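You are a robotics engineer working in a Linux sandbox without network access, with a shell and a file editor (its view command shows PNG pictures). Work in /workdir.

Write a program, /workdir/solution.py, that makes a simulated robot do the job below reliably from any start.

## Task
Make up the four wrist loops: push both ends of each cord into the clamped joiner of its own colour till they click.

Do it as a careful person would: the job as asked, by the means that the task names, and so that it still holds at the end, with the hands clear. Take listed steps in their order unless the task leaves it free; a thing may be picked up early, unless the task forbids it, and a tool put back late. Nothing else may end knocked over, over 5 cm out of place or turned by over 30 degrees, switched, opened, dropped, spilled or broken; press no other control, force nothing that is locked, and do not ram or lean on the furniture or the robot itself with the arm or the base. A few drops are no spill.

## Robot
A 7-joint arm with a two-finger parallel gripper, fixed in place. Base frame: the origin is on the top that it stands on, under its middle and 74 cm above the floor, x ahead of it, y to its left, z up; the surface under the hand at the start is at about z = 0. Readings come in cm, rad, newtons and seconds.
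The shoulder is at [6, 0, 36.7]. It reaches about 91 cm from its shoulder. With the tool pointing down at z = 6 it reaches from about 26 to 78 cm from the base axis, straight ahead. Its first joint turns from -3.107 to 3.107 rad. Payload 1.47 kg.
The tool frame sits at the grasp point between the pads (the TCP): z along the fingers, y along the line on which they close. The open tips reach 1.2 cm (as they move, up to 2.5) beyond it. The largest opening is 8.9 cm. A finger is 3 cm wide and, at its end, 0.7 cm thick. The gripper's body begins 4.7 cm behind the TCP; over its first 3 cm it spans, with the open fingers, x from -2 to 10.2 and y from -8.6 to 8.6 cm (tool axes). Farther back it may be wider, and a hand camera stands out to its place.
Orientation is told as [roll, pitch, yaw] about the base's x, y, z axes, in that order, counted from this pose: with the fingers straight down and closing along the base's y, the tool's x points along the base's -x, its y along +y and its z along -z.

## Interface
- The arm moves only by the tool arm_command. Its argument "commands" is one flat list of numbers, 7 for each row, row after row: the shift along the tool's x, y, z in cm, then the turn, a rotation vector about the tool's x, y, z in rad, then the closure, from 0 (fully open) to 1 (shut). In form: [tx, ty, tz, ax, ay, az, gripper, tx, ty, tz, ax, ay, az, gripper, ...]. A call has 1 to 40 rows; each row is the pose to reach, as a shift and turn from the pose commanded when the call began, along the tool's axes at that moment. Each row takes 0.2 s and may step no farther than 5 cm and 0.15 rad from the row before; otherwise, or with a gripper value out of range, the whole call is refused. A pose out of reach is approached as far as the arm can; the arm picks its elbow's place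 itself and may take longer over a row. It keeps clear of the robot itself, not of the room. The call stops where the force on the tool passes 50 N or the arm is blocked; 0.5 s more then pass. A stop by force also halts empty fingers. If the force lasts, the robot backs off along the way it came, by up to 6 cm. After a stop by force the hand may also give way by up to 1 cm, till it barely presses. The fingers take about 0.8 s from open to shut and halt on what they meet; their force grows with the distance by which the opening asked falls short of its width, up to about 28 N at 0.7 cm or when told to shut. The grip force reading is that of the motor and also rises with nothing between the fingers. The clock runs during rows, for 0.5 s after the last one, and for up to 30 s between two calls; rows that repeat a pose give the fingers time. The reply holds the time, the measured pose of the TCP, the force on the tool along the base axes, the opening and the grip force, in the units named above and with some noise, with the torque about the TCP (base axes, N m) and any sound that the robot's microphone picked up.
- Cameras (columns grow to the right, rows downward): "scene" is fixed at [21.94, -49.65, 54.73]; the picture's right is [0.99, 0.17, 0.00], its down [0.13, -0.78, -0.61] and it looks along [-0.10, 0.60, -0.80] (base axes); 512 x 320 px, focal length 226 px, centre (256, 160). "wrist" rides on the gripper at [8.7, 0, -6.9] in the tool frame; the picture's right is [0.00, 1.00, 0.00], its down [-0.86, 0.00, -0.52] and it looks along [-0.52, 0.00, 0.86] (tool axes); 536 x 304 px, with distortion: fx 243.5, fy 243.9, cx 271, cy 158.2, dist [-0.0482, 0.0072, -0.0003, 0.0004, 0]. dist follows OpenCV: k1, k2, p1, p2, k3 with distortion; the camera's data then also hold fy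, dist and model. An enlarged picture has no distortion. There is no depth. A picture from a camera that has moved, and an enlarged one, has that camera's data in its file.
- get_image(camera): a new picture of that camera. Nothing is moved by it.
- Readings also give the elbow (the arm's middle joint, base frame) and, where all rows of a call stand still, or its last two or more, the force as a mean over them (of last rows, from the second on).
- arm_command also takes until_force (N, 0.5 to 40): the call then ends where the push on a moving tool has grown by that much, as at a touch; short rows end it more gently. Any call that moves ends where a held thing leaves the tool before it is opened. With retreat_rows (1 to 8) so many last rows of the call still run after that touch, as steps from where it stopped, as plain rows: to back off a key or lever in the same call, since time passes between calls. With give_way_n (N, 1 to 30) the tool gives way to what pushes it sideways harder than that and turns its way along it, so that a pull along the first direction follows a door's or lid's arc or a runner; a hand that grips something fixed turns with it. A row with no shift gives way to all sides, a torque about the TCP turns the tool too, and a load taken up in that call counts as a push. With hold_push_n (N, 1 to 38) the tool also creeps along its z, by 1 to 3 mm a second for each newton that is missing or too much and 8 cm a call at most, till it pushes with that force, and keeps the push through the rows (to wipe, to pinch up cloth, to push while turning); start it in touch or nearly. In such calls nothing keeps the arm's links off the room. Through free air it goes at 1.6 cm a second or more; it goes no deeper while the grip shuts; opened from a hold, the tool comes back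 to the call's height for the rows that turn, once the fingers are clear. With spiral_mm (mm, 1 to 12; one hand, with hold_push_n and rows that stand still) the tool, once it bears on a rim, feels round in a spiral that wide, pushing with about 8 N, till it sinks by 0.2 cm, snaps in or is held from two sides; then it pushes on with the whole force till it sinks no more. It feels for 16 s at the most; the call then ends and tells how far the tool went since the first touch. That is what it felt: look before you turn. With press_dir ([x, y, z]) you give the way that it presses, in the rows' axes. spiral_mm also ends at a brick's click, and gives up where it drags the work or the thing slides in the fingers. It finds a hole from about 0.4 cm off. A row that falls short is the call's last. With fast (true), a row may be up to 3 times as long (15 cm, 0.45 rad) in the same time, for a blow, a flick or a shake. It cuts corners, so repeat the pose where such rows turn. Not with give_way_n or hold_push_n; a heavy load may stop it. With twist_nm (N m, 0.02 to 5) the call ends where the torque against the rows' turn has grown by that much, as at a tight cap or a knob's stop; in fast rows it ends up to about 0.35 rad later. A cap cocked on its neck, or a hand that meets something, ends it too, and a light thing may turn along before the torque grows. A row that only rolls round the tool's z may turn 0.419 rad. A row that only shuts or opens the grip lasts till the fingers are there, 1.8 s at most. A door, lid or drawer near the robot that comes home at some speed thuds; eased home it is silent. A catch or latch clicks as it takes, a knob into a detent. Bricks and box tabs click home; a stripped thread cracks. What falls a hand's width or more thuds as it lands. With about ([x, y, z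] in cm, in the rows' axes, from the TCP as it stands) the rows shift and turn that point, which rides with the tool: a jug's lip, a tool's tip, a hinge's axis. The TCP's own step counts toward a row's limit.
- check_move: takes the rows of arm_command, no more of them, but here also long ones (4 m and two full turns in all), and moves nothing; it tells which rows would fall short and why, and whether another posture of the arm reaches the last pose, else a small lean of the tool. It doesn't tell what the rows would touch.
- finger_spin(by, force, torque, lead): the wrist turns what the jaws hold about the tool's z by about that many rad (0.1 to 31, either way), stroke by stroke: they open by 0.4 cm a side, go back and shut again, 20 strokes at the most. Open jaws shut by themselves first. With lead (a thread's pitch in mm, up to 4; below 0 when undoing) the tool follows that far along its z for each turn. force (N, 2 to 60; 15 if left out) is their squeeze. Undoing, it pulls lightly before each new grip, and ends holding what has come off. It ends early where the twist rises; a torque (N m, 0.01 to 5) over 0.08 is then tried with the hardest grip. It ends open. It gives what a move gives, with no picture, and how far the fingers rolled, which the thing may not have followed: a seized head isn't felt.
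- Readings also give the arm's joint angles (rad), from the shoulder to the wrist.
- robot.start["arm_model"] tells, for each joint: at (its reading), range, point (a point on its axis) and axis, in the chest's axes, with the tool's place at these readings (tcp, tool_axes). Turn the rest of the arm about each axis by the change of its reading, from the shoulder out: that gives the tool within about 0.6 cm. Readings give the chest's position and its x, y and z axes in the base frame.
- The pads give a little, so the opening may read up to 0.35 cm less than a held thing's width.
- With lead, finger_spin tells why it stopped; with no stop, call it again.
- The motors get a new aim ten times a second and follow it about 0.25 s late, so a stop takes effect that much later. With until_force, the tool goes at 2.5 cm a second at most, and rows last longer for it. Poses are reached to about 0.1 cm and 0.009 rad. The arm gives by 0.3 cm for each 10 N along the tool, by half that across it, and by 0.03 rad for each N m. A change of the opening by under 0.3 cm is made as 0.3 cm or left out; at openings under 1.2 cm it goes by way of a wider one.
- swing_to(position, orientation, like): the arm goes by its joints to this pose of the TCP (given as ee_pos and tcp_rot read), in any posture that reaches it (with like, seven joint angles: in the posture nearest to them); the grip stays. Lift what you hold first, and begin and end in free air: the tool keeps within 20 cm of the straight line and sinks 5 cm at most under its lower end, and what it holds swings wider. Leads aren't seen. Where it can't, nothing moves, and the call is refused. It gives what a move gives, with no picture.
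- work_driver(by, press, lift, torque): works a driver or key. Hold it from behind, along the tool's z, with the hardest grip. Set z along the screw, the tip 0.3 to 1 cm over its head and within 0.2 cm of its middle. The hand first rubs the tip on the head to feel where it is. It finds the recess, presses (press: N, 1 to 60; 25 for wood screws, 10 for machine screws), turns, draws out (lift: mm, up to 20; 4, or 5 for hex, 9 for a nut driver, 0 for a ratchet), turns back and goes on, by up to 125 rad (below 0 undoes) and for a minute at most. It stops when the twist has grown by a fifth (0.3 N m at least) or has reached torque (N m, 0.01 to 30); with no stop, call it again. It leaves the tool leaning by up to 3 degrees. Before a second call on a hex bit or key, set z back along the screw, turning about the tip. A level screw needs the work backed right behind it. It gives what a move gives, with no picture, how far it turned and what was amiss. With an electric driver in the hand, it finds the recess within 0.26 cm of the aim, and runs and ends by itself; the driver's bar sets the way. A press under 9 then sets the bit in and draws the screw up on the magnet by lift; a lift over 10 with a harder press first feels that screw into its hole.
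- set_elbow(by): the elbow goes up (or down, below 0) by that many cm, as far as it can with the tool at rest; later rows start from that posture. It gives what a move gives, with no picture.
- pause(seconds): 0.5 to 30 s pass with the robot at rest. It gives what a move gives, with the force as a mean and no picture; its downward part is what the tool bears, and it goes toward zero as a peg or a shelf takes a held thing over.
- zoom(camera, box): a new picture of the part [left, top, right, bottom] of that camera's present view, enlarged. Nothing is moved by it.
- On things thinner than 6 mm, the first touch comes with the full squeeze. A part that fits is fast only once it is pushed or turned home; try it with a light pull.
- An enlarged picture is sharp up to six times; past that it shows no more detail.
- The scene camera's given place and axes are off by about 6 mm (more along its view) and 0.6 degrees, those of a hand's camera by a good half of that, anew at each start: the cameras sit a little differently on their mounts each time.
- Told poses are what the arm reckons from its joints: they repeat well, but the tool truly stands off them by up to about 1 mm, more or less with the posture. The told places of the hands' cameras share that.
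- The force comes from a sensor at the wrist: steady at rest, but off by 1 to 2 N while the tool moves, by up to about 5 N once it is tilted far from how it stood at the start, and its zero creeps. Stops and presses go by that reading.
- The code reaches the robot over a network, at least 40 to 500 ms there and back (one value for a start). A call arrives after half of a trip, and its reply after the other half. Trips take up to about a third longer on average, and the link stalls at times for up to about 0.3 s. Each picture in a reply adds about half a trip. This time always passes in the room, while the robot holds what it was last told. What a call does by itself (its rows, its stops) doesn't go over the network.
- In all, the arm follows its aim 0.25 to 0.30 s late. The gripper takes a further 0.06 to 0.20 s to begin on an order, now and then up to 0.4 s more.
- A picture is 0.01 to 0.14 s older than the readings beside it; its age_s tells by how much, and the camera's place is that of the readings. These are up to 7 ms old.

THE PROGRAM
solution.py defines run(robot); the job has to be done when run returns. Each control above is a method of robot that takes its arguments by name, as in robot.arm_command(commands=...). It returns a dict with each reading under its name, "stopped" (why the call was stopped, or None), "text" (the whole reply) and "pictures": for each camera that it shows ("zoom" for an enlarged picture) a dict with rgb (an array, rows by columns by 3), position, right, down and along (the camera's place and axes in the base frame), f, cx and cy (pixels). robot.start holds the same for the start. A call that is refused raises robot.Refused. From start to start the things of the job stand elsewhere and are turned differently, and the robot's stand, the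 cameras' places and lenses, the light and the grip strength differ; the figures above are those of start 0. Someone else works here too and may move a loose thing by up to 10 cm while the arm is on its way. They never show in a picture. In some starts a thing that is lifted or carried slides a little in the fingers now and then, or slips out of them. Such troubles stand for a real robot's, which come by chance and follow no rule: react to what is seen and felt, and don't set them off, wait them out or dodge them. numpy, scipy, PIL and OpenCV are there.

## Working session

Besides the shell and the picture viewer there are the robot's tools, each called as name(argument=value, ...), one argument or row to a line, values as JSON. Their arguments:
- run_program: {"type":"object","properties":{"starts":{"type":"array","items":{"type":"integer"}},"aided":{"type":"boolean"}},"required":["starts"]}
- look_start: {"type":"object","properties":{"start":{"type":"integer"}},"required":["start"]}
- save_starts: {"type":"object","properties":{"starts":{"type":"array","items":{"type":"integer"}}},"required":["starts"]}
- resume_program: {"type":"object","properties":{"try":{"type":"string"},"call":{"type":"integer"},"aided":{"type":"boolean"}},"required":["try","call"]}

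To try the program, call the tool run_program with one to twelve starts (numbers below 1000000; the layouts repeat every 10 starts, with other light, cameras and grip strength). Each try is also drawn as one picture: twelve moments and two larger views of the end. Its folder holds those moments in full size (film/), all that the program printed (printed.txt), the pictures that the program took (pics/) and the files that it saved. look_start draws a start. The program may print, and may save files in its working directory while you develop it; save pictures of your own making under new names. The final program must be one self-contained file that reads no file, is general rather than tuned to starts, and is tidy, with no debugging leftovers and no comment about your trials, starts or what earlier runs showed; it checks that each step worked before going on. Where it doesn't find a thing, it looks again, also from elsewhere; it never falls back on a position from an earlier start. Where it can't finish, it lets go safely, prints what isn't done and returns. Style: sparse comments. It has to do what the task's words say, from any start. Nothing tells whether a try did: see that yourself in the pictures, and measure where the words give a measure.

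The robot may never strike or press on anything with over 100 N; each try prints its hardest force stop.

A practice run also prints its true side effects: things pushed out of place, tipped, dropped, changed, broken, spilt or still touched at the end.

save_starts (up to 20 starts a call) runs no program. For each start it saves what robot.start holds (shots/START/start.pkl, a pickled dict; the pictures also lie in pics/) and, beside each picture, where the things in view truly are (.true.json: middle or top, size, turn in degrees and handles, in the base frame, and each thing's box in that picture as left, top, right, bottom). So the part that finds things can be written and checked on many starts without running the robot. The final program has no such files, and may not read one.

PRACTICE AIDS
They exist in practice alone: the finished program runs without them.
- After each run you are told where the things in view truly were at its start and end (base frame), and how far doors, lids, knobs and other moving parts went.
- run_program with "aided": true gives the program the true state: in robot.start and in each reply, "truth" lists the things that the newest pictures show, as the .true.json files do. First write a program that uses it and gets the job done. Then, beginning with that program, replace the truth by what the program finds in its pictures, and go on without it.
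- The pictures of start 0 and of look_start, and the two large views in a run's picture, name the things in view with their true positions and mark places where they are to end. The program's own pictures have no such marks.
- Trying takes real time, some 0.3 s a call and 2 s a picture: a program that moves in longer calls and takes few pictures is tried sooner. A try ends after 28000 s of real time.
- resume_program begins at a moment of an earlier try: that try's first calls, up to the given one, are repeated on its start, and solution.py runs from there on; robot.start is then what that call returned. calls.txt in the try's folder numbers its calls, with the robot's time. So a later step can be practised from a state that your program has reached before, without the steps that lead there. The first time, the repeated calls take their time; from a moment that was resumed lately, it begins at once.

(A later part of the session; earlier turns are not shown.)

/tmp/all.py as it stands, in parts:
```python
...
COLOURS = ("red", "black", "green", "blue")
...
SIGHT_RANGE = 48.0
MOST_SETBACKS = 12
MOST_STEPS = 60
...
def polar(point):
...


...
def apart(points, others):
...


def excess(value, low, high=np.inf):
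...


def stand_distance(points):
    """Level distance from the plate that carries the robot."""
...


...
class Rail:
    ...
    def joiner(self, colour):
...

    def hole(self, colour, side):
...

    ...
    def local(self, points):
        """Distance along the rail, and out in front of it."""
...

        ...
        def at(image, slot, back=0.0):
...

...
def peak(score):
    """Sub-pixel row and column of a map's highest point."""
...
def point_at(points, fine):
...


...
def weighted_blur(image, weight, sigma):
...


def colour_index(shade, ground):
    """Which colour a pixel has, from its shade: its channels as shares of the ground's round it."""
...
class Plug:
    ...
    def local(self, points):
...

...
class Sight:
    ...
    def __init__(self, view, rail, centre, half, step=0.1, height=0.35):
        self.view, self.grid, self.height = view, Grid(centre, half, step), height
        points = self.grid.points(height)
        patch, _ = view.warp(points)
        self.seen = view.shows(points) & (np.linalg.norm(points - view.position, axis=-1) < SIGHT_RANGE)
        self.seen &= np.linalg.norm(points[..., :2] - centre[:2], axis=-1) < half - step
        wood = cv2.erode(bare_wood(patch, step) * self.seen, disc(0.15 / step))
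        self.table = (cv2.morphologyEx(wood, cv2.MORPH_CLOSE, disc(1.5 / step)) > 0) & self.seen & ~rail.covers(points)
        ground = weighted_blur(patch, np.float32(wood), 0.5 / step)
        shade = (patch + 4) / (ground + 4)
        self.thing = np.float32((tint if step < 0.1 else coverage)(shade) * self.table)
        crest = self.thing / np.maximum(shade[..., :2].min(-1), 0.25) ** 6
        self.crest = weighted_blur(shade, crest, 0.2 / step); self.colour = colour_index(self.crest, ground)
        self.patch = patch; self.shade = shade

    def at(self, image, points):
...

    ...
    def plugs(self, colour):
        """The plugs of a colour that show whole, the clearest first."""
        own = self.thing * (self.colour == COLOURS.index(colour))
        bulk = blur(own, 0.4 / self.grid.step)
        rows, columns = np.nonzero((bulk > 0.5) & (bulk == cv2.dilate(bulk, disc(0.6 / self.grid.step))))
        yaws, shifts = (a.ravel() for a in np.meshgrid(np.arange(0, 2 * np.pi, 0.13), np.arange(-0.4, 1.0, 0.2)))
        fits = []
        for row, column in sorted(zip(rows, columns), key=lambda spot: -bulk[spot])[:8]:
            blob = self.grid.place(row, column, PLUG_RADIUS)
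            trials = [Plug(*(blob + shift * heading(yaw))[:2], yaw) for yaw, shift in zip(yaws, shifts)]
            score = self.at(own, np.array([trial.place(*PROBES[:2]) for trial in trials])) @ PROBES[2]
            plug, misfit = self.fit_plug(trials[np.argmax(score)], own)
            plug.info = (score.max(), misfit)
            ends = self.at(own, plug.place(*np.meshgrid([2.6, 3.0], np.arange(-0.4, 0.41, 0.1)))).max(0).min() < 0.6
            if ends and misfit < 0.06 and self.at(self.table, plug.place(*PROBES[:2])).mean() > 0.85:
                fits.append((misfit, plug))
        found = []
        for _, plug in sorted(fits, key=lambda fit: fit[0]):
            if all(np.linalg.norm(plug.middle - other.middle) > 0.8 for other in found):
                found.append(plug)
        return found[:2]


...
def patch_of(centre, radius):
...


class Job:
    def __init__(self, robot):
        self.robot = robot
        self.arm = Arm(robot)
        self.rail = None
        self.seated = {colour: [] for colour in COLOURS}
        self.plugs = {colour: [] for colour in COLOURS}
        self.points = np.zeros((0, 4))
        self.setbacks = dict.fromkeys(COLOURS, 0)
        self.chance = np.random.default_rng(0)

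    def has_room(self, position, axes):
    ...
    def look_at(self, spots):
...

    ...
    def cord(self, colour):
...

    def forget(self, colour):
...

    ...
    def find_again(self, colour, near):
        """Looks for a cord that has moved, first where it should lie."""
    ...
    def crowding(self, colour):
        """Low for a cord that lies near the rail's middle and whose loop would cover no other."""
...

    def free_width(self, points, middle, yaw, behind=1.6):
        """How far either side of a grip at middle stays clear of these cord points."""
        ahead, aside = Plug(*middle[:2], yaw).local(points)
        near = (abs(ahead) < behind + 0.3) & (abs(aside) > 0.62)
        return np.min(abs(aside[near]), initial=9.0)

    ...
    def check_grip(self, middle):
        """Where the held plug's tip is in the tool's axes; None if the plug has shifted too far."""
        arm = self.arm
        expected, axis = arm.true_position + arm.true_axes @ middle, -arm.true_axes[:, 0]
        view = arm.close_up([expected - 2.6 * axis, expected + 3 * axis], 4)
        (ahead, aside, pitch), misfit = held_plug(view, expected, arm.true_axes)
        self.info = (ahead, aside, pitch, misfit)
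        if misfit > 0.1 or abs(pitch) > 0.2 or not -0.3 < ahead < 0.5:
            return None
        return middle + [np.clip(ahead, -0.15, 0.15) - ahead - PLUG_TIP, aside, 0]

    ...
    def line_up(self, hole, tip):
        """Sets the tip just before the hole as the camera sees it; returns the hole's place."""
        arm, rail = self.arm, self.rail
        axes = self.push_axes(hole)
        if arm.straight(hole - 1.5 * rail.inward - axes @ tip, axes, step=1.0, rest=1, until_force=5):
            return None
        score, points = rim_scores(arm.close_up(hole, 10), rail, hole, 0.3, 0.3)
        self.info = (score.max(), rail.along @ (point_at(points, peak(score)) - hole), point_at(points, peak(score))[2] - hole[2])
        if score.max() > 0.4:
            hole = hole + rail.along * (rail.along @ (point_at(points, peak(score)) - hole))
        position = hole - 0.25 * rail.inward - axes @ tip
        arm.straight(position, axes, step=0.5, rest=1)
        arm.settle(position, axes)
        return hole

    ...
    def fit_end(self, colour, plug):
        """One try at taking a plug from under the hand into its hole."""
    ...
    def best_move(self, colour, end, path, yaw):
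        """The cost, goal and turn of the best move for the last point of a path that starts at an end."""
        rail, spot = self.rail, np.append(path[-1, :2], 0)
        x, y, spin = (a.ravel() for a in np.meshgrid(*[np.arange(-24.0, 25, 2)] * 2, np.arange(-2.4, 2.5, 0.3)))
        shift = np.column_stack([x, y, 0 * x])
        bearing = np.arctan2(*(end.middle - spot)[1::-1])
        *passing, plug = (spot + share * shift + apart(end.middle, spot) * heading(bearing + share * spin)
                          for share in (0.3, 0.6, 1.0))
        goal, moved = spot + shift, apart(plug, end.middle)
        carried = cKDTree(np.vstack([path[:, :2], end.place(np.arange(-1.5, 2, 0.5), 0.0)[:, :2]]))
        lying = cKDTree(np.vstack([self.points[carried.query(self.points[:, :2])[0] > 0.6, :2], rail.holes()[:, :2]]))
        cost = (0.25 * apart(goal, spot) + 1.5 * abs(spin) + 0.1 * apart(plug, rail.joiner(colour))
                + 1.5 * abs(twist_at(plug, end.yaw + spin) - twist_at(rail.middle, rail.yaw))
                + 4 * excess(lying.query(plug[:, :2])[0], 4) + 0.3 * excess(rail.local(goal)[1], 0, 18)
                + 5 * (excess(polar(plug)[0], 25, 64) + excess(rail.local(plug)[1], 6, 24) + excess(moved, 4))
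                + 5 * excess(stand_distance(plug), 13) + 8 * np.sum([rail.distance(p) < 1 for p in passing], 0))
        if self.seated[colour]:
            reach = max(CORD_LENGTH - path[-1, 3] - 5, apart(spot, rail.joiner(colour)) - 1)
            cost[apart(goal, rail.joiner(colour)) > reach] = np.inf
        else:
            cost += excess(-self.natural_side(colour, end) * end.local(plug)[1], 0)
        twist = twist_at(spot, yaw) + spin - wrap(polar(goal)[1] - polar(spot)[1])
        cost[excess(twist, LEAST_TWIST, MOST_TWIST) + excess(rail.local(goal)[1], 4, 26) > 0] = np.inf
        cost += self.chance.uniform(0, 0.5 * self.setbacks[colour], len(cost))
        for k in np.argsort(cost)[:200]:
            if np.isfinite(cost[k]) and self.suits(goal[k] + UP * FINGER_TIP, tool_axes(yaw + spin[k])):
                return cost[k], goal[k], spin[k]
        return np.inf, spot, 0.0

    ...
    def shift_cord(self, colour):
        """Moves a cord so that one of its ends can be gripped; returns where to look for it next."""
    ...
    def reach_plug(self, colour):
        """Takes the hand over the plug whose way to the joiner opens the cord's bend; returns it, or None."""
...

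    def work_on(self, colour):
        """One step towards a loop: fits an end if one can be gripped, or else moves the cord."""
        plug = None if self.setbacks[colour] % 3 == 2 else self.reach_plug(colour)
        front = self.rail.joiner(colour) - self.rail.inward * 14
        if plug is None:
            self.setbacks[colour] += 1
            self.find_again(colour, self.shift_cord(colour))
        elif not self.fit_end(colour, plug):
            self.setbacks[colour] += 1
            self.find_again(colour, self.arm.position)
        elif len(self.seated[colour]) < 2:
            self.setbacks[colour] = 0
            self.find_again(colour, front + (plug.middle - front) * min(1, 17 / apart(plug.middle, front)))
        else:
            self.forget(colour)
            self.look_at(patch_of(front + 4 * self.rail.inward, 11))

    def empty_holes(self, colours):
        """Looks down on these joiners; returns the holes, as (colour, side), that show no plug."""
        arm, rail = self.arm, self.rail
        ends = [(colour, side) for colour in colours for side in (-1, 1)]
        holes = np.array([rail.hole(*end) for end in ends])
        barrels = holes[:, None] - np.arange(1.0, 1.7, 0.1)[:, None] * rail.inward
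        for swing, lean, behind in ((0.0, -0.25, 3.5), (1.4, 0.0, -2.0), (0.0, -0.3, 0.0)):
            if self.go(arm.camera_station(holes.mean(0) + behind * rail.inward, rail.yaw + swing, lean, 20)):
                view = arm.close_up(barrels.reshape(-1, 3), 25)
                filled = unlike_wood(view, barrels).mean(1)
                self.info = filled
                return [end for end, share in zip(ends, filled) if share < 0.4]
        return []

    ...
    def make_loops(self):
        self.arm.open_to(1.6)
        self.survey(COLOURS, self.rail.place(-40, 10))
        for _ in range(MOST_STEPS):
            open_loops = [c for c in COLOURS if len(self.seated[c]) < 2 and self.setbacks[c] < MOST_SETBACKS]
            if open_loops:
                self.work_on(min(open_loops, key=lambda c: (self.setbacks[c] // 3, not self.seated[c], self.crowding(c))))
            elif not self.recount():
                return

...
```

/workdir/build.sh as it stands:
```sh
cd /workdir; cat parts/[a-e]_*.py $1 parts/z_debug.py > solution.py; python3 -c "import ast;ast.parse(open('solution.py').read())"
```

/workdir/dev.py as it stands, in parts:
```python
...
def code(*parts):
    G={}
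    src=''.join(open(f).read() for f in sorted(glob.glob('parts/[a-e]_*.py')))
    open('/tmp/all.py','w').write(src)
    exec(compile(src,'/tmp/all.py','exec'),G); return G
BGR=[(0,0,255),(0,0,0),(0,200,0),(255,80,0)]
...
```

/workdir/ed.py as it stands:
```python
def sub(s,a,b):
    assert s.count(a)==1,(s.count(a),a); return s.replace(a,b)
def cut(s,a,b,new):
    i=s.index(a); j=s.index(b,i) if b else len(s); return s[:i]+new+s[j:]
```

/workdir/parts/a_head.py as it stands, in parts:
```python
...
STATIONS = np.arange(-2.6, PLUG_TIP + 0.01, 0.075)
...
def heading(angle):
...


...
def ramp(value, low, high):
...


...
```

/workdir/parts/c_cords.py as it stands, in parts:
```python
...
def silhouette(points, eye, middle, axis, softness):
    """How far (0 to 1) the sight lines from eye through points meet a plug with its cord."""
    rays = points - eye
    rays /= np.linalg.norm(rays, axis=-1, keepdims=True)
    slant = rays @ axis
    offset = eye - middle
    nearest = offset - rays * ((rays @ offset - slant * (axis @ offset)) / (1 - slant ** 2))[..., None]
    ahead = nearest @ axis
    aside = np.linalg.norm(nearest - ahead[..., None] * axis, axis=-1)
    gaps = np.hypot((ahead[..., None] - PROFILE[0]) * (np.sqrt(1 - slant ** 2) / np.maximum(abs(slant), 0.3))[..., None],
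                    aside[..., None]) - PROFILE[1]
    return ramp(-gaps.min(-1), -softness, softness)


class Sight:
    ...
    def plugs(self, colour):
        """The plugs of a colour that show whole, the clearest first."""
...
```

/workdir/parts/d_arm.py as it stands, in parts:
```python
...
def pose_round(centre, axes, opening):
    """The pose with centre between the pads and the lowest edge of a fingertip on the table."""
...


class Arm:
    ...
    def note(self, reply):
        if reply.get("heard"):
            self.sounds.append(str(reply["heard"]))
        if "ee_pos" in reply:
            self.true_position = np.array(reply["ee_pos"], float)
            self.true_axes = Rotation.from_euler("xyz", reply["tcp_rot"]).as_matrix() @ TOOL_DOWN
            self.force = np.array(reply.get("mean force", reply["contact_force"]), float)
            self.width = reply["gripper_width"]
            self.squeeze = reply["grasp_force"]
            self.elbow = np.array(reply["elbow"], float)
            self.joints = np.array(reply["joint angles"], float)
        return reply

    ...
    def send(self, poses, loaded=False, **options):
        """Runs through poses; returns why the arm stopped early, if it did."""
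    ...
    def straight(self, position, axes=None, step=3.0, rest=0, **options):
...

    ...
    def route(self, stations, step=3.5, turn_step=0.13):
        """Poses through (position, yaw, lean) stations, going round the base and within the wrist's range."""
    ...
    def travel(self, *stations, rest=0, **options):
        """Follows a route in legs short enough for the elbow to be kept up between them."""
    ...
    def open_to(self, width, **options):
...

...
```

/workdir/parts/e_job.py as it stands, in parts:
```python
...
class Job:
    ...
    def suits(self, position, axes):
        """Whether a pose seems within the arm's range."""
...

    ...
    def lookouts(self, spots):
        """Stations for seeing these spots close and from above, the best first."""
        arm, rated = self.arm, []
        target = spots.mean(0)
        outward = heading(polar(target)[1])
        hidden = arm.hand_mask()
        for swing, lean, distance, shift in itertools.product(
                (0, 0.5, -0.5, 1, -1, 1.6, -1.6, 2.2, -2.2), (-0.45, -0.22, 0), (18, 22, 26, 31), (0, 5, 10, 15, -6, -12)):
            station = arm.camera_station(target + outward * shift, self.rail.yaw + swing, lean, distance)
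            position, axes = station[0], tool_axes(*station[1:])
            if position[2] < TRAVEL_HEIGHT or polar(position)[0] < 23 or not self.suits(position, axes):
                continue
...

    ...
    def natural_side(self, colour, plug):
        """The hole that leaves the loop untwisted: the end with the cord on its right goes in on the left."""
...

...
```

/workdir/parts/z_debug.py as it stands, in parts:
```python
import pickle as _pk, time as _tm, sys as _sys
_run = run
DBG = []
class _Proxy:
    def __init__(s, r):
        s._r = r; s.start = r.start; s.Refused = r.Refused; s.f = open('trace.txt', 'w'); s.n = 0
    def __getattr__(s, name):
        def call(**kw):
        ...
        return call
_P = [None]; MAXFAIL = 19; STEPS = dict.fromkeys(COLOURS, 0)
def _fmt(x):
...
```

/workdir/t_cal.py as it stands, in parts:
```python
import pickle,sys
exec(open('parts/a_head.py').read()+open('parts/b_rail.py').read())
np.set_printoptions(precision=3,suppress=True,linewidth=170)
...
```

View /workdir/pics/m.png

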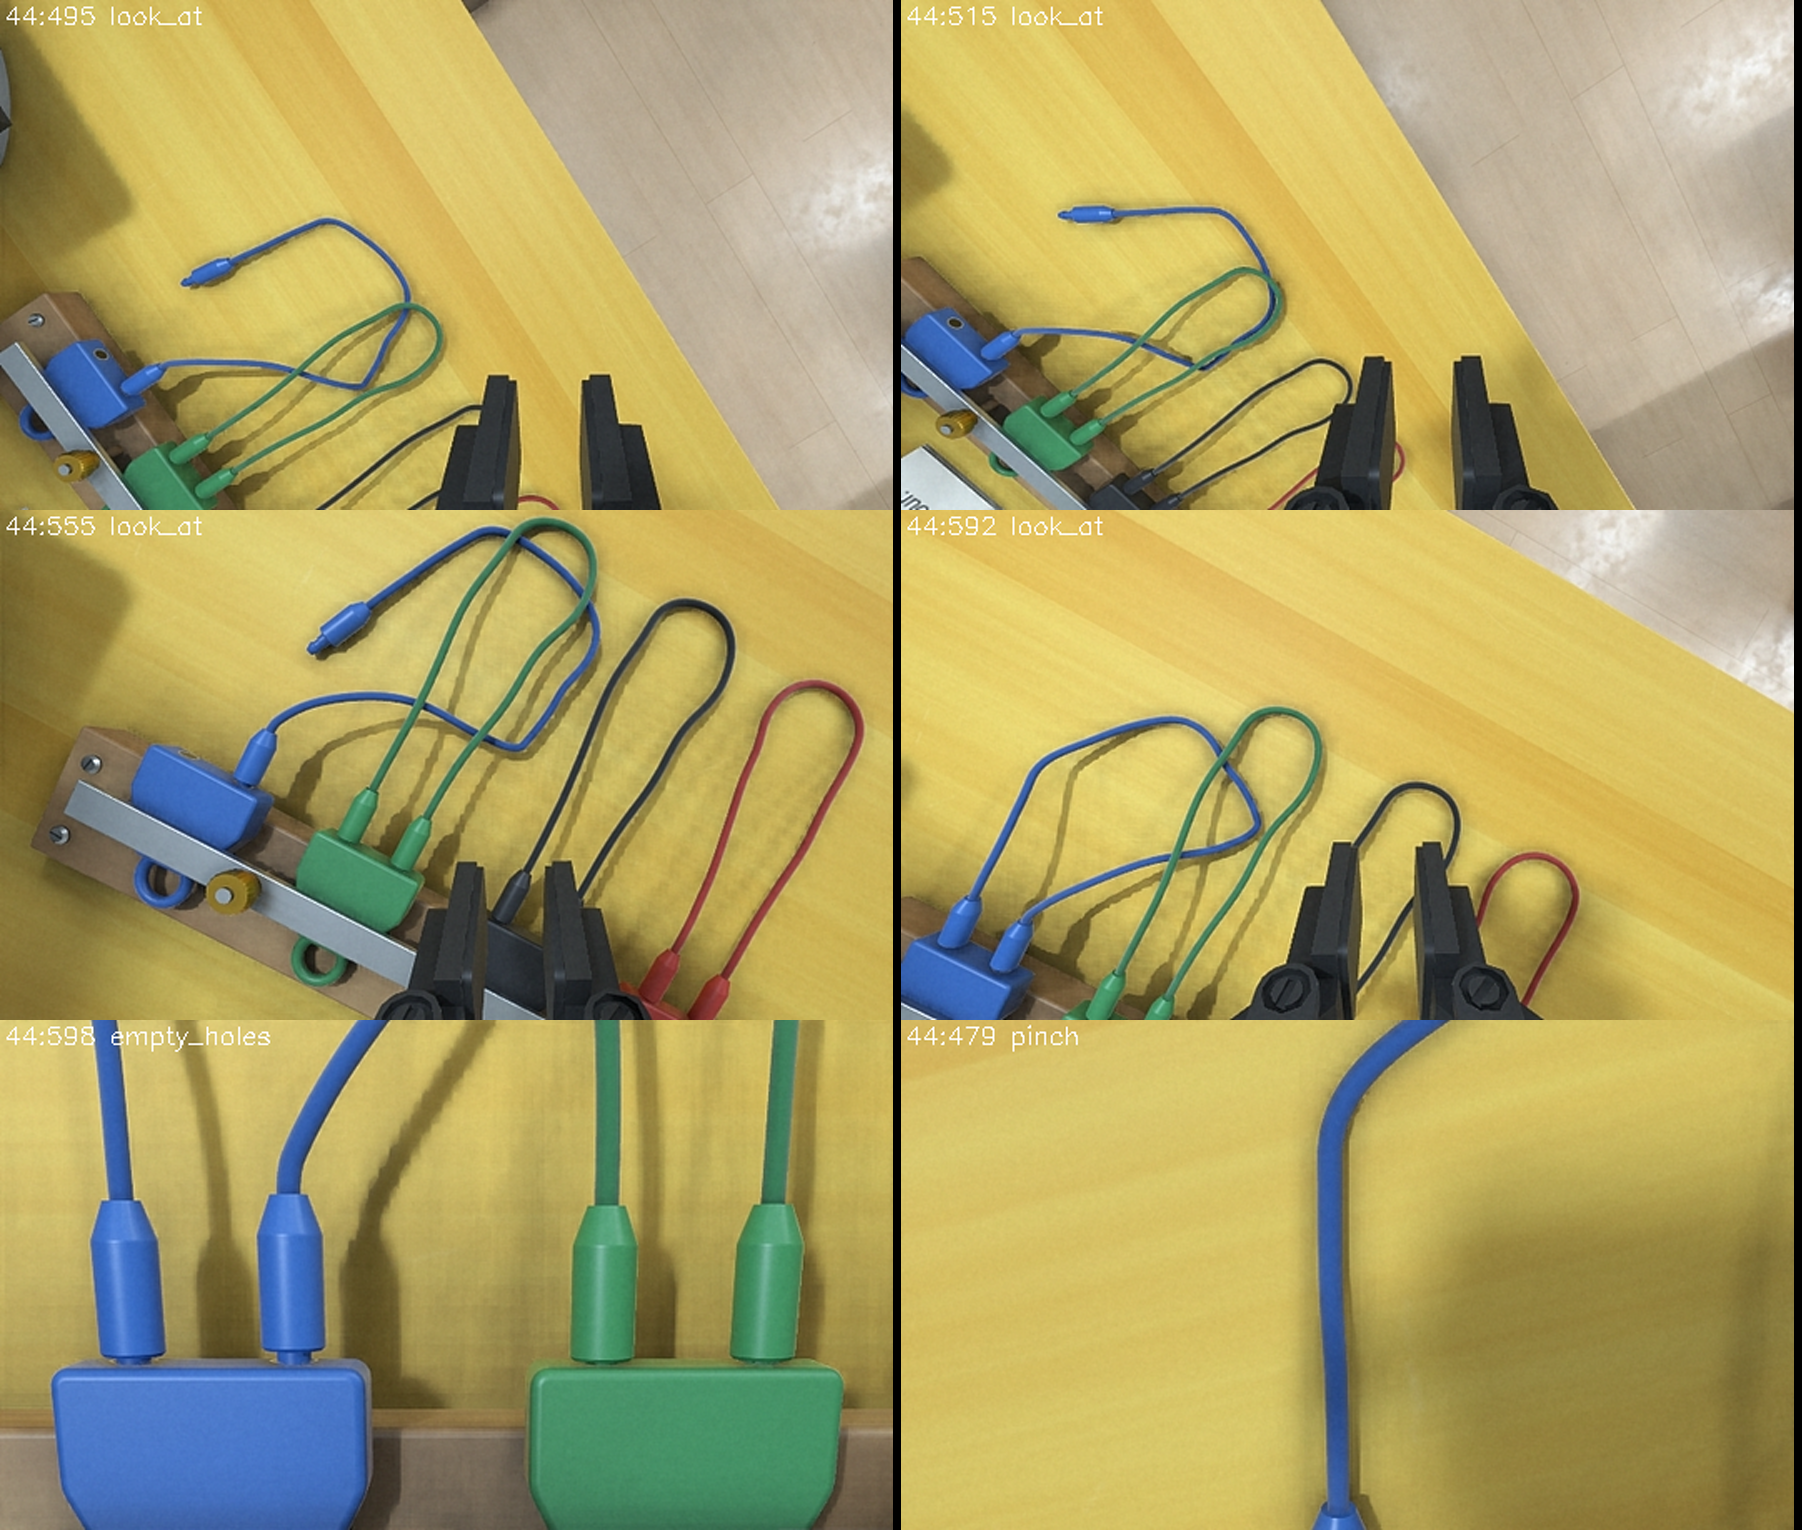

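```bash
cd /workdir && rm -rf parts_021 && cp -r parts parts_021 && cat > /tmp/e1.py <<'EOF'
import sys; sys.path.insert(0,'/workdir')
from ed import *
p='parts/e_job.py'; s=open(p).read()
s=sub(s,"""        self.setbacks = dict.fromkeys(COLOURS, 0)
""","""        self.setbacks = dict.fromkeys(COLOURS, 0)
        self.fumbles = dict.fromkeys(COLOURS, 0)
""")
s=sub(s,"        self.info = (ahead, aside, pitch, misfit)\n","")
s=sub(s,"        self.info = (score.max(), rail.along @ (point_at(points, peak(score)) - hole), point_at(points, peak(score))[2] - hole[2])\n","")
s=sub(s,"                self.info = filled\n","")
s=sub(s,"""                + 5 * (excess(polar(plug)[0], 25, 64) + excess(rail.local(plug)[1], 6, 24) + excess(moved, 4))
                + 5 * excess(stand_distance(plug), 13) + 8""","""                + 5 * (excess(polar(plug)[0], 27, 62) + excess(rail.local(plug)[1], 7, 24) + excess(moved, 7))
                + 5 * excess(stand_distance(plug), 16) + 8""")
s=cut(s,"    def work_on(self, colour):","    def empty_holes",'''    def work_on(self, colour):
        """One step towards a loop: fits an end if one can be gripped, or else moves the cord."""
        plug = self.reach_plug(colour) if self.fumbles[colour] < 2 else None
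        fitted = plug is not None and self.fit_end(colour, plug)
        self.setbacks[colour] = 0 if fitted else self.setbacks[colour] + 1
        self.fumbles[colour] = 0 if fitted or plug is None else self.fumbles[colour] + 1
        front = self.rail.joiner(colour) - self.rail.inward * 14
        if plug is None:
            self.find_again(colour, self.shift_cord(colour))
        elif not fitted:
            self.find_again(colour, self.arm.position)
        elif len(self.seated[colour]) < 2:
            self.find_again(colour, front + (plug.middle - front) * min(1, 17 / apart(plug.middle, front)))
        else:
            self.forget(colour)
            self.look_at(patch_of(front + 4 * self.rail.inward, 11))

''')
s=sub(s,"""                self.work_on(min(open_loops, key=lambda c: (self.setbacks[c] // 3, not self.seated[c], self.crowding(c))))
""","""                self.work_on(min(open_loops, key=self.precedence))
""")
s=sub(s,"""    def free_width(self""",'''    def precedence(self, colour):
        """A loop once begun is finished first, unless it keeps giving trouble."""
        return self.setbacks[colour] // 4, not self.seated[colour], self.crowding(colour)

    def free_width(self''')
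open(p,'w').write(s)
p='parts/c_cords.py'; s=open(p).read()
s=sub(s,"""        self.crest = weighted_blur(shade, crest, 0.2 / step); self.colour = colour_index(self.crest, ground)
        self.patch = patch; self.shade = shade
""","""        self.colour = colour_index(weighted_blur(shade, crest, 0.2 / step), ground)
""")
s=sub(s,"            plug.info = (score.max(), misfit)\n","")
open(p,'w').write(s)
p='parts/a_head.py'; s=open(p).read()
s=sub(s,"MOST_SETBACKS = 12","MOST_SETBACKS = 16")
open(p,'w').write(s)
p='dev.py'; s=open(p).read()
s=sub(s,"    open('/tmp/all.py','w').write(src)\n","""    src=src.replace("        self.colour = colour_index(weighted_blur(shade, crest, 0.2 / step), ground)","        self.crest = weighted_blur(shade, crest, 0.2 / step); self.colour = colour_index(self.crest, ground); self.patch = patch; self.shade = shade").replace("            ends = self.at(own","            plug.info = (score.max(), misfit); ends = self.at(own")
    open('/tmp/all.py','w').write(src)
""")
open(p,'w').write(s)
EOF
python3 /tmp/e1.py && cat parts/[a-e]_*.py > /tmp/f.py && awk 'length>120{print FILENAME":"FNR": "$0}' parts/[a-e]_*.py; python3 -m pyflakes /tmp/f.py 2>&1 | head; python3 - <<'EOF'
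import re,ast
s=open('/tmp/f.py').read(); t=ast.parse(s)
names=set()
for n in ast.walk(t):
    if isinstance(n,(ast.FunctionDef,ast.ClassDef)): names.add(n.name)
    if isinstance(n,ast.Name) and isinstance(n.ctx,ast.Store): names.add(n.id)
    if isinstance(n,ast.Attribute) and isinstance(n.ctx,ast.Store): names.add(n.attr)
    if isinstance(n,ast.arg): names.add(n.arg)
print([n for n in names if len(re.findall(r'\b'+n+r'\b',s))<2])
EOF
python3 plan.py 3 021_start44:472:515 021_start44:121:159 | cut -c1-200
```

```text
parts/a_head.py:55: PROFILE = STATIONS, np.interp(STATIONS, [-1.76, -1.74, -1.15, 0.64, 0.66, 1.4, 1.75], [0.17, 0.31, 0.5, 0.5, 0.26, 0.28, 0.1])
parts/c_cords.py:53:         return self.middle + np.multiply.outer(ahead, heading(self.yaw)) + np.multiply.outer(aside, heading(self.yaw + np.pi / 2))
parts/c_cords.py:70:     gaps = np.hypot((ahead[..., None] - PROFILE[0]) * (np.sqrt(1 - slant ** 2) / np.maximum(abs(slant), 0.3))[..., None],
parts/c_cords.py:112:         found = np.column_stack([self.grid.origin + step * pixels, across + np.pi / 2, self.colour[rows, columns]])[crest]
parts/e_job.py:114:                 (0, 0.5, -0.5, 1, -1, 1.6, -1.6, 2.2, -2.2), (-0.45, -0.22, 0), (18, 22, 26, 31), (0, 5, 10, 15, -6, -12)):
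parts/e_job.py:362:         return axes if abs(axes[2, 1]) < 0.12 and abs(axes[2, 0]) < 0.3 and self.suits(*pose_round(spot, axes, 1.8)) else None
parts/e_job.py:443:         for plug in sorted(self.plugs[colour], key=lambda plug: self.natural_side(colour, plug) * plug.local(joiner)[1]):
python3.13: No module named pyflakes
['run', 'squeeze']
44:472 blue blue 32 0.3s [(array([ 18.03, -21.34,   0.  ]), np.float64(5.959266336756297), array([ 32.03, -21.34,   0.  ]), np.float64(0.5999999999999983))]
44:495 blue blue 13 0.1s [(array([ 18.55, -21.98,   0.  ]), np.float64(6.2120961268716535), array([ 32.55, -21.98,   0.  ]), np.float64(0.5999999999999983))]
44:121 blue blue 30 0.3s [(array([ 22.08, -29.7 ,   0.  ]), np.float64(3.12754487991333), array([ 20.08, -35.7 ,   0.  ]), np.float64(1.4999999999999978))]
44:146 blue blue 15 0.1s [(array([ 21.08, -16.1 ,   0.  ]), np.float64(8.13191551366915), array([ 19.08, -32.1 ,   0.  ]), np.float64(1.7999999999999976))]
44:159 blue blue 26 0.2s [(array([ 21.02, -16.14,   0.  ]), np.float64(8.132473055516378), array([ 23.02, -28.14,   0.  ]), np.float64(1.4999999999999978))]
```

```bash
cd /workdir && grep -h -E "grip_plug.*None|carry.*False|check_grip.*None|line_up.*None|press.*False|rear_push" runs/01[89]*/printed.txt runs/02*/printed.txt | cut -c1-140 | head -30; echo; grep -h "press" runs/021*/printed.txt | sed 's/.*True //; s/)//' | sort -n | tr '\n' ' '; echo; grep -h "check_grip" runs/021*/printed.txt | awk '{print $(NF-3)}' | tr -d '(' | sort -g | tr '\n' ' '
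```

```text
[107-114] press ([30.3  -7.54  3.02] [-2.9  -0.04  2.21]) -> (False 0.168) 
[210-211] grip_plug (blue Plug(37.55 -24.52 155)) -> None 
[247-248] grip_plug (blue Plug(37.50 -24.50 156)) -> None 
[265-266] grip_plug (black Plug(39.32 -24.90 148)) -> None 
[64-67] grip_plug (blue Plug(35.73 -9.03 282)) -> None 
[219-220] grip_plug (red Plug(46.58 -22.70 352)) -> None 
[240-241] check_grip ([-1.07 -0.    2.21]) -> None ([-0.34  0.07 -0.  ] 0.021 0.014)
[445-446] grip_plug (green Plug(62.27 -21.62 353)) -> None 
[438-439] grip_plug (red Plug(38.69 -10.58 29)) -> None 
[444-445] grip_plug (red Plug(38.42 -10.72 29)) -> None 
[166-198] press ([23.96 -1.1   2.9 ] [-2.8   0.02  2.2 ]) -> (False 0.505) 
[198-203] rear_push ([23.96 -1.1   2.9 ] [-2.8   0.02  2.2 ]) -> False 
[89-90] grip_plug (red Plug(47.12 -16.16 13)) -> None 
[102-103] grip_plug (red Plug(47.09 -16.16 14)) -> None 
[115-116] grip_plug (red Plug(47.09 -16.19 14)) -> None 
[203-206] grip_plug (blue Plug(60.30 -21.11 53)) -> None 
[103-104] check_grip ([-1.11 -0.    2.25]) -> None ([ 0.09 -0.02  0.  ] 0.138 0.047)
[90-91] grip_plug (red Plug(47.41 -3.65 42)) -> None 
[96-97] grip_plug (red Plug(47.52 -3.57 42)) -> None 
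[102-103] grip_plug (red Plug(47.46 -3.63 42)) -> None 
[109-110] grip_plug (blue Plug(39.84 -16.50 72)) -> None 
[186-187] check_grip ([-1.04  0.    2.23]) -> None ([-0.15  0.06  0.  ] 0.170 0.037)
[226-233] grip_plug (red Plug(24.84 -30.44 108)) -> None 
[109-110] check_grip ([-1.11 -0.    2.16]) -> None (-0.172 0.005 0.212 0.051)

0.889  0.944  0.961  0.961  0.991  1.000  1.007  1.009  1.016  1.018  1.022  1.024  1.030  1.031  1.034  1.036  1.037  1.048  1.055  1.058  1.060  1.072  1.080  1.086  1.094  1.095  1.098  1.098  1.102  1.103  1.103  1.104  1.105  1.108  1.112  1.114  1.118  1.121  1.123  1.123  1.127  1.127  1.130  1.135  1.141  1.145  1.150  1.153  1.153  1.159  1.161  1.166  1.171  1.172  1.172  1.174  1.174  1.175  1.175  1.176  1.177  1.184  1.191  1.191  1.192  1.193  1.207  1.209  1.213  1.221  1.222  1.223  1.227  1.248  1.266  1.273  1.277  1.277  1.289  1.337  
-0.172 -0.081 -0.081 -0.080 -0.068 -0.062 -0.061 -0.058 -0.056 -0.054 -0.053 -0.042 -0.038 -0.038 -0.029 -0.028 -0.022 -0.021 -0.017 -0.017 -0.016 -0.016 -0.013 -0.010 -0.008 -0.007 -0.007 -0.003 -0.001 0.001 0.005 0.005 0.006 0.012 0.012 0.015 0.020 0.022 0.025 0.032 0.037 0.039 0.042 0.048 0.051 0.051 0.051 0.053 0.057 0.058 0.060 0.063 0.066 0.069 0.069 0.073 0.073 0.074 0.075 0.078 0.078 0.080 0.080 0.081 0.082 0.085 0.085 0.090 0.093 0.095 0.105 0.107 0.111 0.112 0.114 0.114 0.131 0.133 0.143 0.153 0.160 
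```

```bash
cd /workdir && awk '$1>=226 && $1<=234' runs/021_start44/trace.txt | cut -c1-130; cat > /tmp/e2.py <<'EOF'
import sys; sys.path.insert(0,'/workdir')
from ed import *
p='parts/a_head.py'; s=open(p).read()
s=sub(s,"""PROFILE = STATIONS, np.interp(STATIONS, [-1.76, -1.74, -1.15, 0.64, 0.66, 1.4, 1.75], [0.17, 0.31, 0.5, 0.5, 0.26, 0.28, 0.1])
""","""RADII = np.interp(STATIONS, [-1.76, -1.74, -1.15, 0.64, 0.66, 1.4, 1.75], [0.17, 0.31, 0.5, 0.5, 0.26, 0.28, 0.1])
""")
open(p,'w').write(s)
p='parts/c_cords.py'; s=open(p).read()
s=sub(s,"""        return self.middle + np.multiply.outer(ahead, heading(self.yaw)) + np.multiply.outer(aside, heading(self.yaw + np.pi / 2))
""","""        forward, left = heading(self.yaw), heading(self.yaw + np.pi / 2)
        return self.middle + np.multiply.outer(ahead, forward) + np.multiply.outer(aside, left)
""")
s=cut(s,"    gaps = np.hypot((ahead","    return ramp(-gaps","""    stretch = np.sqrt(1 - slant ** 2) / np.maximum(abs(slant), 0.3)
    gaps = np.hypot((ahead[..., None] - STATIONS) * stretch[..., None], aside[..., None]) - RADII
""")
s=sub(s,"""        found = np.column_stack([self.grid.origin + step * pixels, across + np.pi / 2, self.colour[rows, columns]])[crest]
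""","""        places = self.grid.origin + step * pixels
        found = np.column_stack([places, across + np.pi / 2, self.colour[rows, columns]])[crest]
""")
open(p,'w').write(s)
p='parts/d_arm.py'; s=open(p).read()
s=sub(s,"""            self.squeeze = reply["grasp_force"]
""","")
open(p,'w').write(s)
p='parts/e_job.py'; s=open(p).read()
s=sub(s,"""        for swing, lean, distance, shift in itertools.product(
                (0, 0.5, -0.5, 1, -1, 1.6, -1.6, 2.2, -2.2), (-0.45, -0.22, 0), (18, 22, 26, 31), (0, 5, 10, 15, -6, -12)):
""","""        swings, leans = (0, 0.5, -0.5, 1, -1, 1.6, -1.6, 2.2, -2.2), (-0.45, -0.22, 0)
        distances, shifts = (18, 22, 26, 31), (0, 5, 10, 15, -6, -12)
        for swing, lean, distance, shift in itertools.product(swings, leans, distances, shifts):
""")
s=sub(s,"""        return axes if abs(axes[2, 1]) < 0.12 and abs(axes[2, 0]) < 0.3 and self.suits(*pose_round(spot, axes, 1.8)) else None
""","""        upright = abs(axes[2, 1]) < 0.12 and abs(axes[2, 0]) < 0.3
        return axes if upright and self.suits(*pose_round(spot, axes, 1.8)) else None
""")
s=sub(s,"""        for plug in sorted(self.plugs[colour], key=lambda plug: self.natural_side(colour, plug) * plug.local(joiner)[1]):
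""","""        for plug in sorted(self.plugs[colour], key=lambda end: self.natural_side(colour, end) * end.local(joiner)[1]):
""")
open(p,'w').write(s)
p='parts/z_debug.py'; s=open(p).read()
s=sub(s,"_run = run\n","_run = run\n_log = open('log.txt', 'w'); _print = print\ndef print(*a, **k):\n    k.setdefault('file', _log); k['flush'] = True; _print(*a, **k)\n    if str(a[0]).startswith(('END', 'Not done', 'Stopped', 'STOP')): _print(*a)\n")
s=sub(s,"MAXFAIL = 19","MAXFAIL = 26")
open(p,'w').write(s)
EOF
python3 /tmp/e2.py; grep -n PROFILE *.py parts/*.py | grep -v solution.py
cat > parts/x_faults.py <<'EOF'


# dev only: fault injection
_count = {'press': 0, 'carry': 0, 'home': 0}
_press0, _carry0, _home0, _grip0 = Job.press, Job.carry, Job.push_home, Job.grip_plug
def _press(self, hole, tip, from_behind=False):
    _count['press'] += 1
    if not from_behind and _count['press'] in (1, 5):
        print('INJECT half press')
        arm = self.arm
        arm.straight(arm.position + self.rail.inward * 0.75, step=0.1, rest=2, loaded=True)
        print('force', arm.force, arm.sounds[-1:])
        depth = (arm.true_position + arm.true_axes @ tip - hole) @ self.rail.inward
        arm.straight(arm.true_position, arm.true_axes, rest=1, loaded=True)
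        return False, depth
    return _press0(self, hole, tip, from_behind)
Job.press = _press
def _carry(self, colour, side, middle):
    _count['carry'] += 1
    if _count['carry'] in (3, 5):
        print('INJECT drop')
        arm = self.arm; travel = arm.travel
        def t(*way, **k):
            poses = arm.route(way); arm.send(poses[:max(1, len(poses) // 2)])
            arm.open_to(1.6); arm.open_to(0)
            return travel(*way, **k)
        arm.travel = t
        try: return _carry0(self, colour, side, middle)
        finally: del arm.travel
    return _carry0(self, colour, side, middle)
Job.carry = _carry
def _home(self, hole, tip):
    _count['home'] += 1
    if _count['home'] == 6:
        print('INJECT false click'); return True
    return _home0(self, hole, tip)
Job.push_home = _home
EOF
sh build.sh parts/x_faults.py
```

```text
226 325.2 travel<go<hover_over [25.18, -31.51, 11.95] [0.002, 0.004, 1.883] F [-0.1, -0.2, -0.3] w 1.6 0.1 q [-1.25, 0.12, 0.21, 2
227 zoom close_up<grip_plug<g 3.41 times; it has an f, cx and cy of its own 
228 327.0 open_to<shut_round<grip_plug [25.17, -31.51, 11.95] [0.002, 0.004, 1.883] F [-0.16, -0.27, 0.02] w 2.4 0.1 q [-1.25, 0.1
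229 328.3 straight<shut_round<grip_plug [25.21, -31.55, 5.73] [0.002, 0.0, 1.875] F [0.0, -0.3, 0.2] w 2.4 0.0 q [-1.21, 0.36, 0.1
230 329.8 straight<shut_round<grip_plug [25.15, -31.54, 3.72] [0.002, 0.0, 1.875] F [0.0, -0.1, 0.1] w 2.4 0.3 q [-1.17, 0.43, 0.0
231 330.7 straight<settle<shut_round [25.14, -31.53, 3.73] [0.002, 0.0, 1.866] F [0.0, 0.0, 0.0] w 2.4 0.1 q [-1.17, 0.43, 0.09, 2
232 332.8 straight<shut_round<grip_plug [25.14, -31.59, 3.31] [0.003, 0.0, 1.866] F [-0.1, 0.0, 1.1] w 2.4 0.1 q [-1.16, 0.44, 0.0
233 333.9 open_to<grip_plug<g [25.14, -31.6, 3.35] [0.003, 0.0, 1.866] F [-0.35, -0.34, 1.43] w 1.84 0.0 q [-1.16, 0.44, 0.08, 2.5
234 335.6 straight<rise<go [25.13, -31.48, 9.46] [0.002, 0.0, 1.866] F [-0.1, 0.0, 0.1] w 1.8 0.0 q [-1.26, 0.22, 0.21, 2.62, -0.1
```

run_program(
  starts=[41,42,43,44,46,48],
  aided=true,
)

```text
start 41: the program ran to its end; ended at 1315 s after 1095 calls; force stops 0; side effects: none; picture: runs/022_start41/film.png
truly, at the start (base frame, cm): red loop cord middle [49.5, -30.7, 0.3]; red cord end middle [47.8, -20.9, 0.5], turned -3.0 degrees; red cord end middle [52.2, -21.2, 0.5], turned -3.0 degrees; black loop cord middle [10.0, -29.9, 0.3]; green loop cord middle [70.8, -35.4, 0.3]; green cord end middle [67.8, -25.9, 0.5], turned 5.0 degrees; green cord end middle [72.2, -25.5, 0.5], turned 5.0 degrees; blue loop cord middle [18.6, -15.2, 0.3]; wrist loop card middle [46.5, 8.2, 9.0], turned -8.0 degrees
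truly, at the end (base frame, cm): red loop cord middle [27.7, -17.5, 1.6]; red cord end middle [27.6, -8.0, 3.0], turned -6.0 degrees; red cord end middle [30.2, -8.2, 2.9], turned -6.0 degrees; black loop cord middle [36.1, -18.6, 1.5]; black cord end middle [37.8, -9.0, 3.0], turned -5.0 degrees; green loop cord middle [42.9, -19.1, 1.6]; blue loop cord middle [50.8, -20.1, 1.6]; blue cord end middle [50.3, -10.4, 2.9], turned -6.0 degrees; blue cord end middle [52.8, -10.7, 2.9], turned -6.0 degrees; wrist loop card middle [46.5, 8.2, 9.0], turned -8.0 degrees
Stopped: dev limit
Not done: the black loop has 1 of its 2 ends in.
END t 1315.2 calls 1095 pics 220 real 1983 failures {'red': 2, 'black': 17, 'green': 2, 'blue': 5}

start 42: the program ran to its end; ended at 1398 s after 1015 calls; force stops 0; side effects: none; picture: runs/022_start42/film.png
truly, at the start (base frame, cm): red loop cord middle [61.6, -16.3, 0.3]; red cord end middle [64.8, -6.9, 0.5], turned -32.0 degrees; red cord end middle [68.6, -9.3, 0.5], turned -32.0 degrees; black loop cord middle [8.8, -24.5, 0.3]; black cord end middle [11.3, -14.8, 0.5], turned -27.0 degrees; black cord end middle [15.2, -16.8, 0.5], turned -27.0 degrees; green loop cord middle [77.8, -8.7, 0.3]; green cord end middle [75.0, 0.8, 0.5], turned 4.0 degrees; green cord end middle [79.4, 1.1, 0.5], turned 4.0 degrees; blue loop cord middle [35.7, -18.3, 0.3]; blue cord end middle [35.7, -8.4, 0.5], turned 13.0 degrees; wrist loop card middle [44.4, 14.5, 9.0], turned 6.0 degrees
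truly, at the end (base frame, cm): red loop cord middle [33.0, -13.4, 1.6]; red cord end middle [31.1, -4.0, 2.9], turned 4.0 degrees; red cord end middle [33.8, -3.8, 3.0], turned 4.0 degrees; black loop cord middle [41.0, -12.8, 1.3]; black cord end middle [38.7, -3.5, 3.0], turned 4.0 degrees; black cord end middle [41.3, -3.4, 2.9], turned 4.0 degrees; green loop cord middle [49.0, -13.2, 1.4]; green cord end middle [46.4, -3.0, 3.0], turned 5.0 degrees; green cord end middle [43.0, -7.2, 0.5], turned 37.0 degrees; blue loop cord middle [55.7, -11.9, 1.6]; blue cord end middle [53.9, -2.5, 3.0], turned 4.0 degrees; blue cord end middle [56.5, -2.2, 3.0], turned 4.0 degrees; wrist loop card middle [44.4, 14.5, 9.0], turned 6.0 degrees
Stopped: dev limit
Not done: the green loop has 1 of its 2 ends in.
END t 1398.3 calls 1015 pics 190 real 2078 failures {'red': 4, 'black': 3, 'green': 17, 'blue': 2}

start 43: the program ran to its end; ended at 1344 s after 951 calls; force stops 0; side effects: none; picture: runs/022_start43/film.png
truly, at the start (base frame, cm): red loop cord middle [48.1, -36.2, 0.3]; red cord end middle [47.7, -26.3, 0.5], turned -11.0 degrees; red cord end middle [52.0, -27.1, 0.5], turned -11.0 degrees; black loop cord middle [8.9, -32.7, 0.2]; green loop cord middle [74.6, -26.0, 0.3]; green cord end middle [71.6, -16.5, 0.5], turned 5.0 degrees; green cord end middle [76.0, -16.2, 0.5], turned 5.0 degrees; blue loop cord middle [29.6, -33.4, 0.3]; wrist loop card middle [42.3, 7.7, 9.0], turned -10.0 degrees
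truly, at the end (base frame, cm): red loop cord middle [30.7, -19.9, 1.7]; red cord end middle [30.2, -10.2, 2.9], turned -11.0 degrees; black loop cord middle [36.3, -20.9, 1.6]; black cord end middle [37.7, -11.7, 2.9], turned -11.0 degrees; black cord end middle [40.2, -12.1, 3.0], turned -11.0 degrees; green loop cord middle [44.4, -22.9, 0.9]; green cord end middle [46.8, -13.9, 0.5], turned -29.0 degrees; green cord end middle [47.7, -13.7, 2.9], turned -11.0 degrees; blue loop cord middle [49.7, -23.6, 1.7]; blue cord end middle [55.0, -16.1, 2.3], turned -44.0 degrees; blue cord end middle [52.6, -14.6, 2.9], turned -11.0 degrees; wrist loop card middle [42.3, 7.7, 9.0], turned -10.0 degrees
Stopped: dev limit
Not done: the blue loop has 1 of its 2 ends in.
END t 1343.5 calls 951 pics 181 real 1989 failures {'red': 2, 'black': 9, 'green': 2, 'blue': 13}

start 44: the program ran to its end; ended at 1461 s after 1077 calls; force stops 0; side effects: none; picture: runs/022_start44/film.png
truly, at the start (base frame, cm): red loop cord middle [35.1, -21.7, 0.2]; red cord end middle [25.9, -25.6, 0.5], turned 100.0 degrees; red cord end middle [25.2, -21.3, 0.5], turned 100.0 degrees; black loop cord middle [15.3, -73.3, 0.3]; black cord end middle [5.4, -72.4, 0.5], turned 72.0 degrees; black cord end middle [6.8, -68.2, 0.5], turned 72.0 degrees; green loop cord middle [26.4, -8.3, 0.3]; green cord end middle [16.5, -8.0, 0.5], turned 75.0 degrees; green cord end middle [17.6, -3.7, 0.5], turned 75.0 degrees; blue loop cord middle [17.2, -52.6, 0.3]; blue cord end middle [10.6, -60.0, 0.5], turned 125.0 degrees; blue cord end middle [8.0, -56.5, 0.5], turned 125.0 degrees
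truly, at the end (base frame, cm): red loop cord middle [19.5, -47.6, 1.8]; red cord end middle [9.3, -48.7, 3.0], turned 91.0 degrees; red cord end middle [11.0, -46.4, 0.5], turned 106.0 degrees; black loop cord middle [18.3, -39.0, 1.6]; black cord end middle [8.8, -41.1, 2.9], turned 92.0 degrees; black cord end middle [8.7, -38.5, 2.9], turned 93.0 degrees; green loop cord middle [18.1, -31.3, 0.9]; green cord end middle [8.6, -33.2, 0.5], turned 89.0 degrees; green cord end middle [8.5, -30.9, 2.9], turned 93.0 degrees; blue loop cord middle [17.2, -25.5, 1.6]; blue cord end middle [8.0, -23.3, 2.9], turned 92.0 degrees; blue cord end middle [8.1, -25.9, 3.0], turned 93.0 degrees; wrist loop card middle [-11.7, -43.5, 9.0], turned 92.0 degrees
STOP 412 travel<go<look_at stopped in row 7: the arm was blocked (upper arm on something outside); the commanded pose
STOP 413 travel<go<look_at stopped in row 2: the arm was blocked (upper arm on something outside); the commanded pose
STOP 579 straight<shut_round<grip_plug stopped in row 3: the arm was blocked (arm near the robot's body); the commanded pose is n
STOP 868 travel<go<look_at stopped in row 7: the arm was blocked; the commanded pose is now the measured one
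Stopped: dev limit
Not done: the red loop has 1 of its 2 ends in.
END t 1461.0 calls 1077 pics 195 real 2260 failures {'red': 15, 'black': 2, 'green': 4, 'blue': 5}

start 46: the program ran to its end; ended at 910 s after 611 calls; force stops 0; side effects: none; picture: runs/022_start46/film.png
truly, at the start (base frame, cm): red loop cord middle [61.2, -2.1, 0.3]; red cord end middle [56.9, 6.8, 0.5], turned 12.0 degrees; red cord end middle [61.2, 7.8, 0.5], turned 12.0 degrees; black loop cord middle [8.9, -27.3, 0.3]; black cord end middle [8.5, -17.4, 0.5], turned 15.0 degrees; green loop cord middle [70.8, -7.3, 0.3]; green cord end middle [64.0, -0.1, 0.5], turned 30.0 degrees; green cord end middle [67.6, 2.1, 0.5], turned 32.0 degrees; blue loop cord middle [18.4, -24.8, 0.3]; wrist loop card middle [38.4, 19.6, 9.0], turned 0.0 degrees
truly, at the end (base frame, cm): red loop cord middle [26.7, -11.1, 1.6]; red cord end middle [24.1, -1.8, 2.9], turned 9.0 degrees; red cord end middle [26.7, -1.4, 3.0], turned 8.0 degrees; black loop cord middle [34.6, -9.8, 1.6]; green loop cord middle [42.8, -8.4, 1.6]; green cord end middle [39.1, 0.5, 2.9], turned 9.0 degrees; green cord end middle [41.7, 1.0, 3.0], turned 9.0 degrees; blue loop cord middle [49.7, -7.5, 1.6]; blue cord end middle [46.6, 1.7, 3.0], turned 9.0 degrees; blue cord end middle [49.2, 2.1, 2.9], turned 9.0 degrees; wrist loop card middle [38.4, 19.6, 9.0], turned 0.0 degrees
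END t 909.5 calls 611 pics 86 real 1484 failures {'red': 4, 'black': 2, 'green': 5, 'blue': 2}

start 48: the program ran to its end; ended at 1375 s after 1086 calls; force stops 0; side effects: pressed on wallx+ with the arm or base; picture: runs/022_start48/film.png
truly, at the start (base frame, cm): red loop cord middle [57.7, -4.1, 0.3]; red cord end middle [60.7, 5.4, 0.5], turned -31.0 degrees; red cord end middle [64.5, 3.2, 0.5], turned -31.0 degrees; black loop cord middle [7.6, -23.9, 0.3]; green loop cord middle [72.5, -19.7, 0.3]; green cord end middle [70.9, -9.9, 0.5], turned -3.0 degrees; green cord end middle [75.3, -10.1, 0.5], turned -3.0 degrees; blue loop cord middle [19.9, -30.0, 0.2]; wrist loop card middle [37.6, 16.4, 9.0], turned 6.0 degrees
truly, at the end (base frame, cm): red loop cord middle [22.8, -8.2, 1.6]; red cord end middle [26.1, -1.5, 3.0], turned 2.0 degrees; red cord end middle [28.7, -1.4, 3.0], turned 1.0 degrees; black loop cord middle [33.1, -9.0, 2.9]; green loop cord middle [42.7, -10.6, 1.6]; green cord end middle [41.3, -1.2, 2.9], turned 1.0 degrees; blue loop cord middle [50.9, -10.3, 1.6]; blue cord end middle [48.9, -0.8, 2.9], turned 2.0 degrees; blue cord end middle [51.5, -0.8, 3.0], turned 2.0 degrees; wrist loop card middle [37.6, 16.4, 9.0], turned 6.0 degrees
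STOP 984 travel<go<look_at stopped in row 8: the arm was blocked (upper arm on something outside); the commanded pose
STOP 1025 travel<go<look_at stopped in row 8: the arm was blocked (upper arm on something outside); the commanded pose
Stopped: dev limit
Not done: the black loop has 1 of its 2 ends in.
END t 1374.8 calls 1086 pics 214 real 1986 failures {'red': 3, 'black': 17, 'green': 2, 'blue': 4}
```

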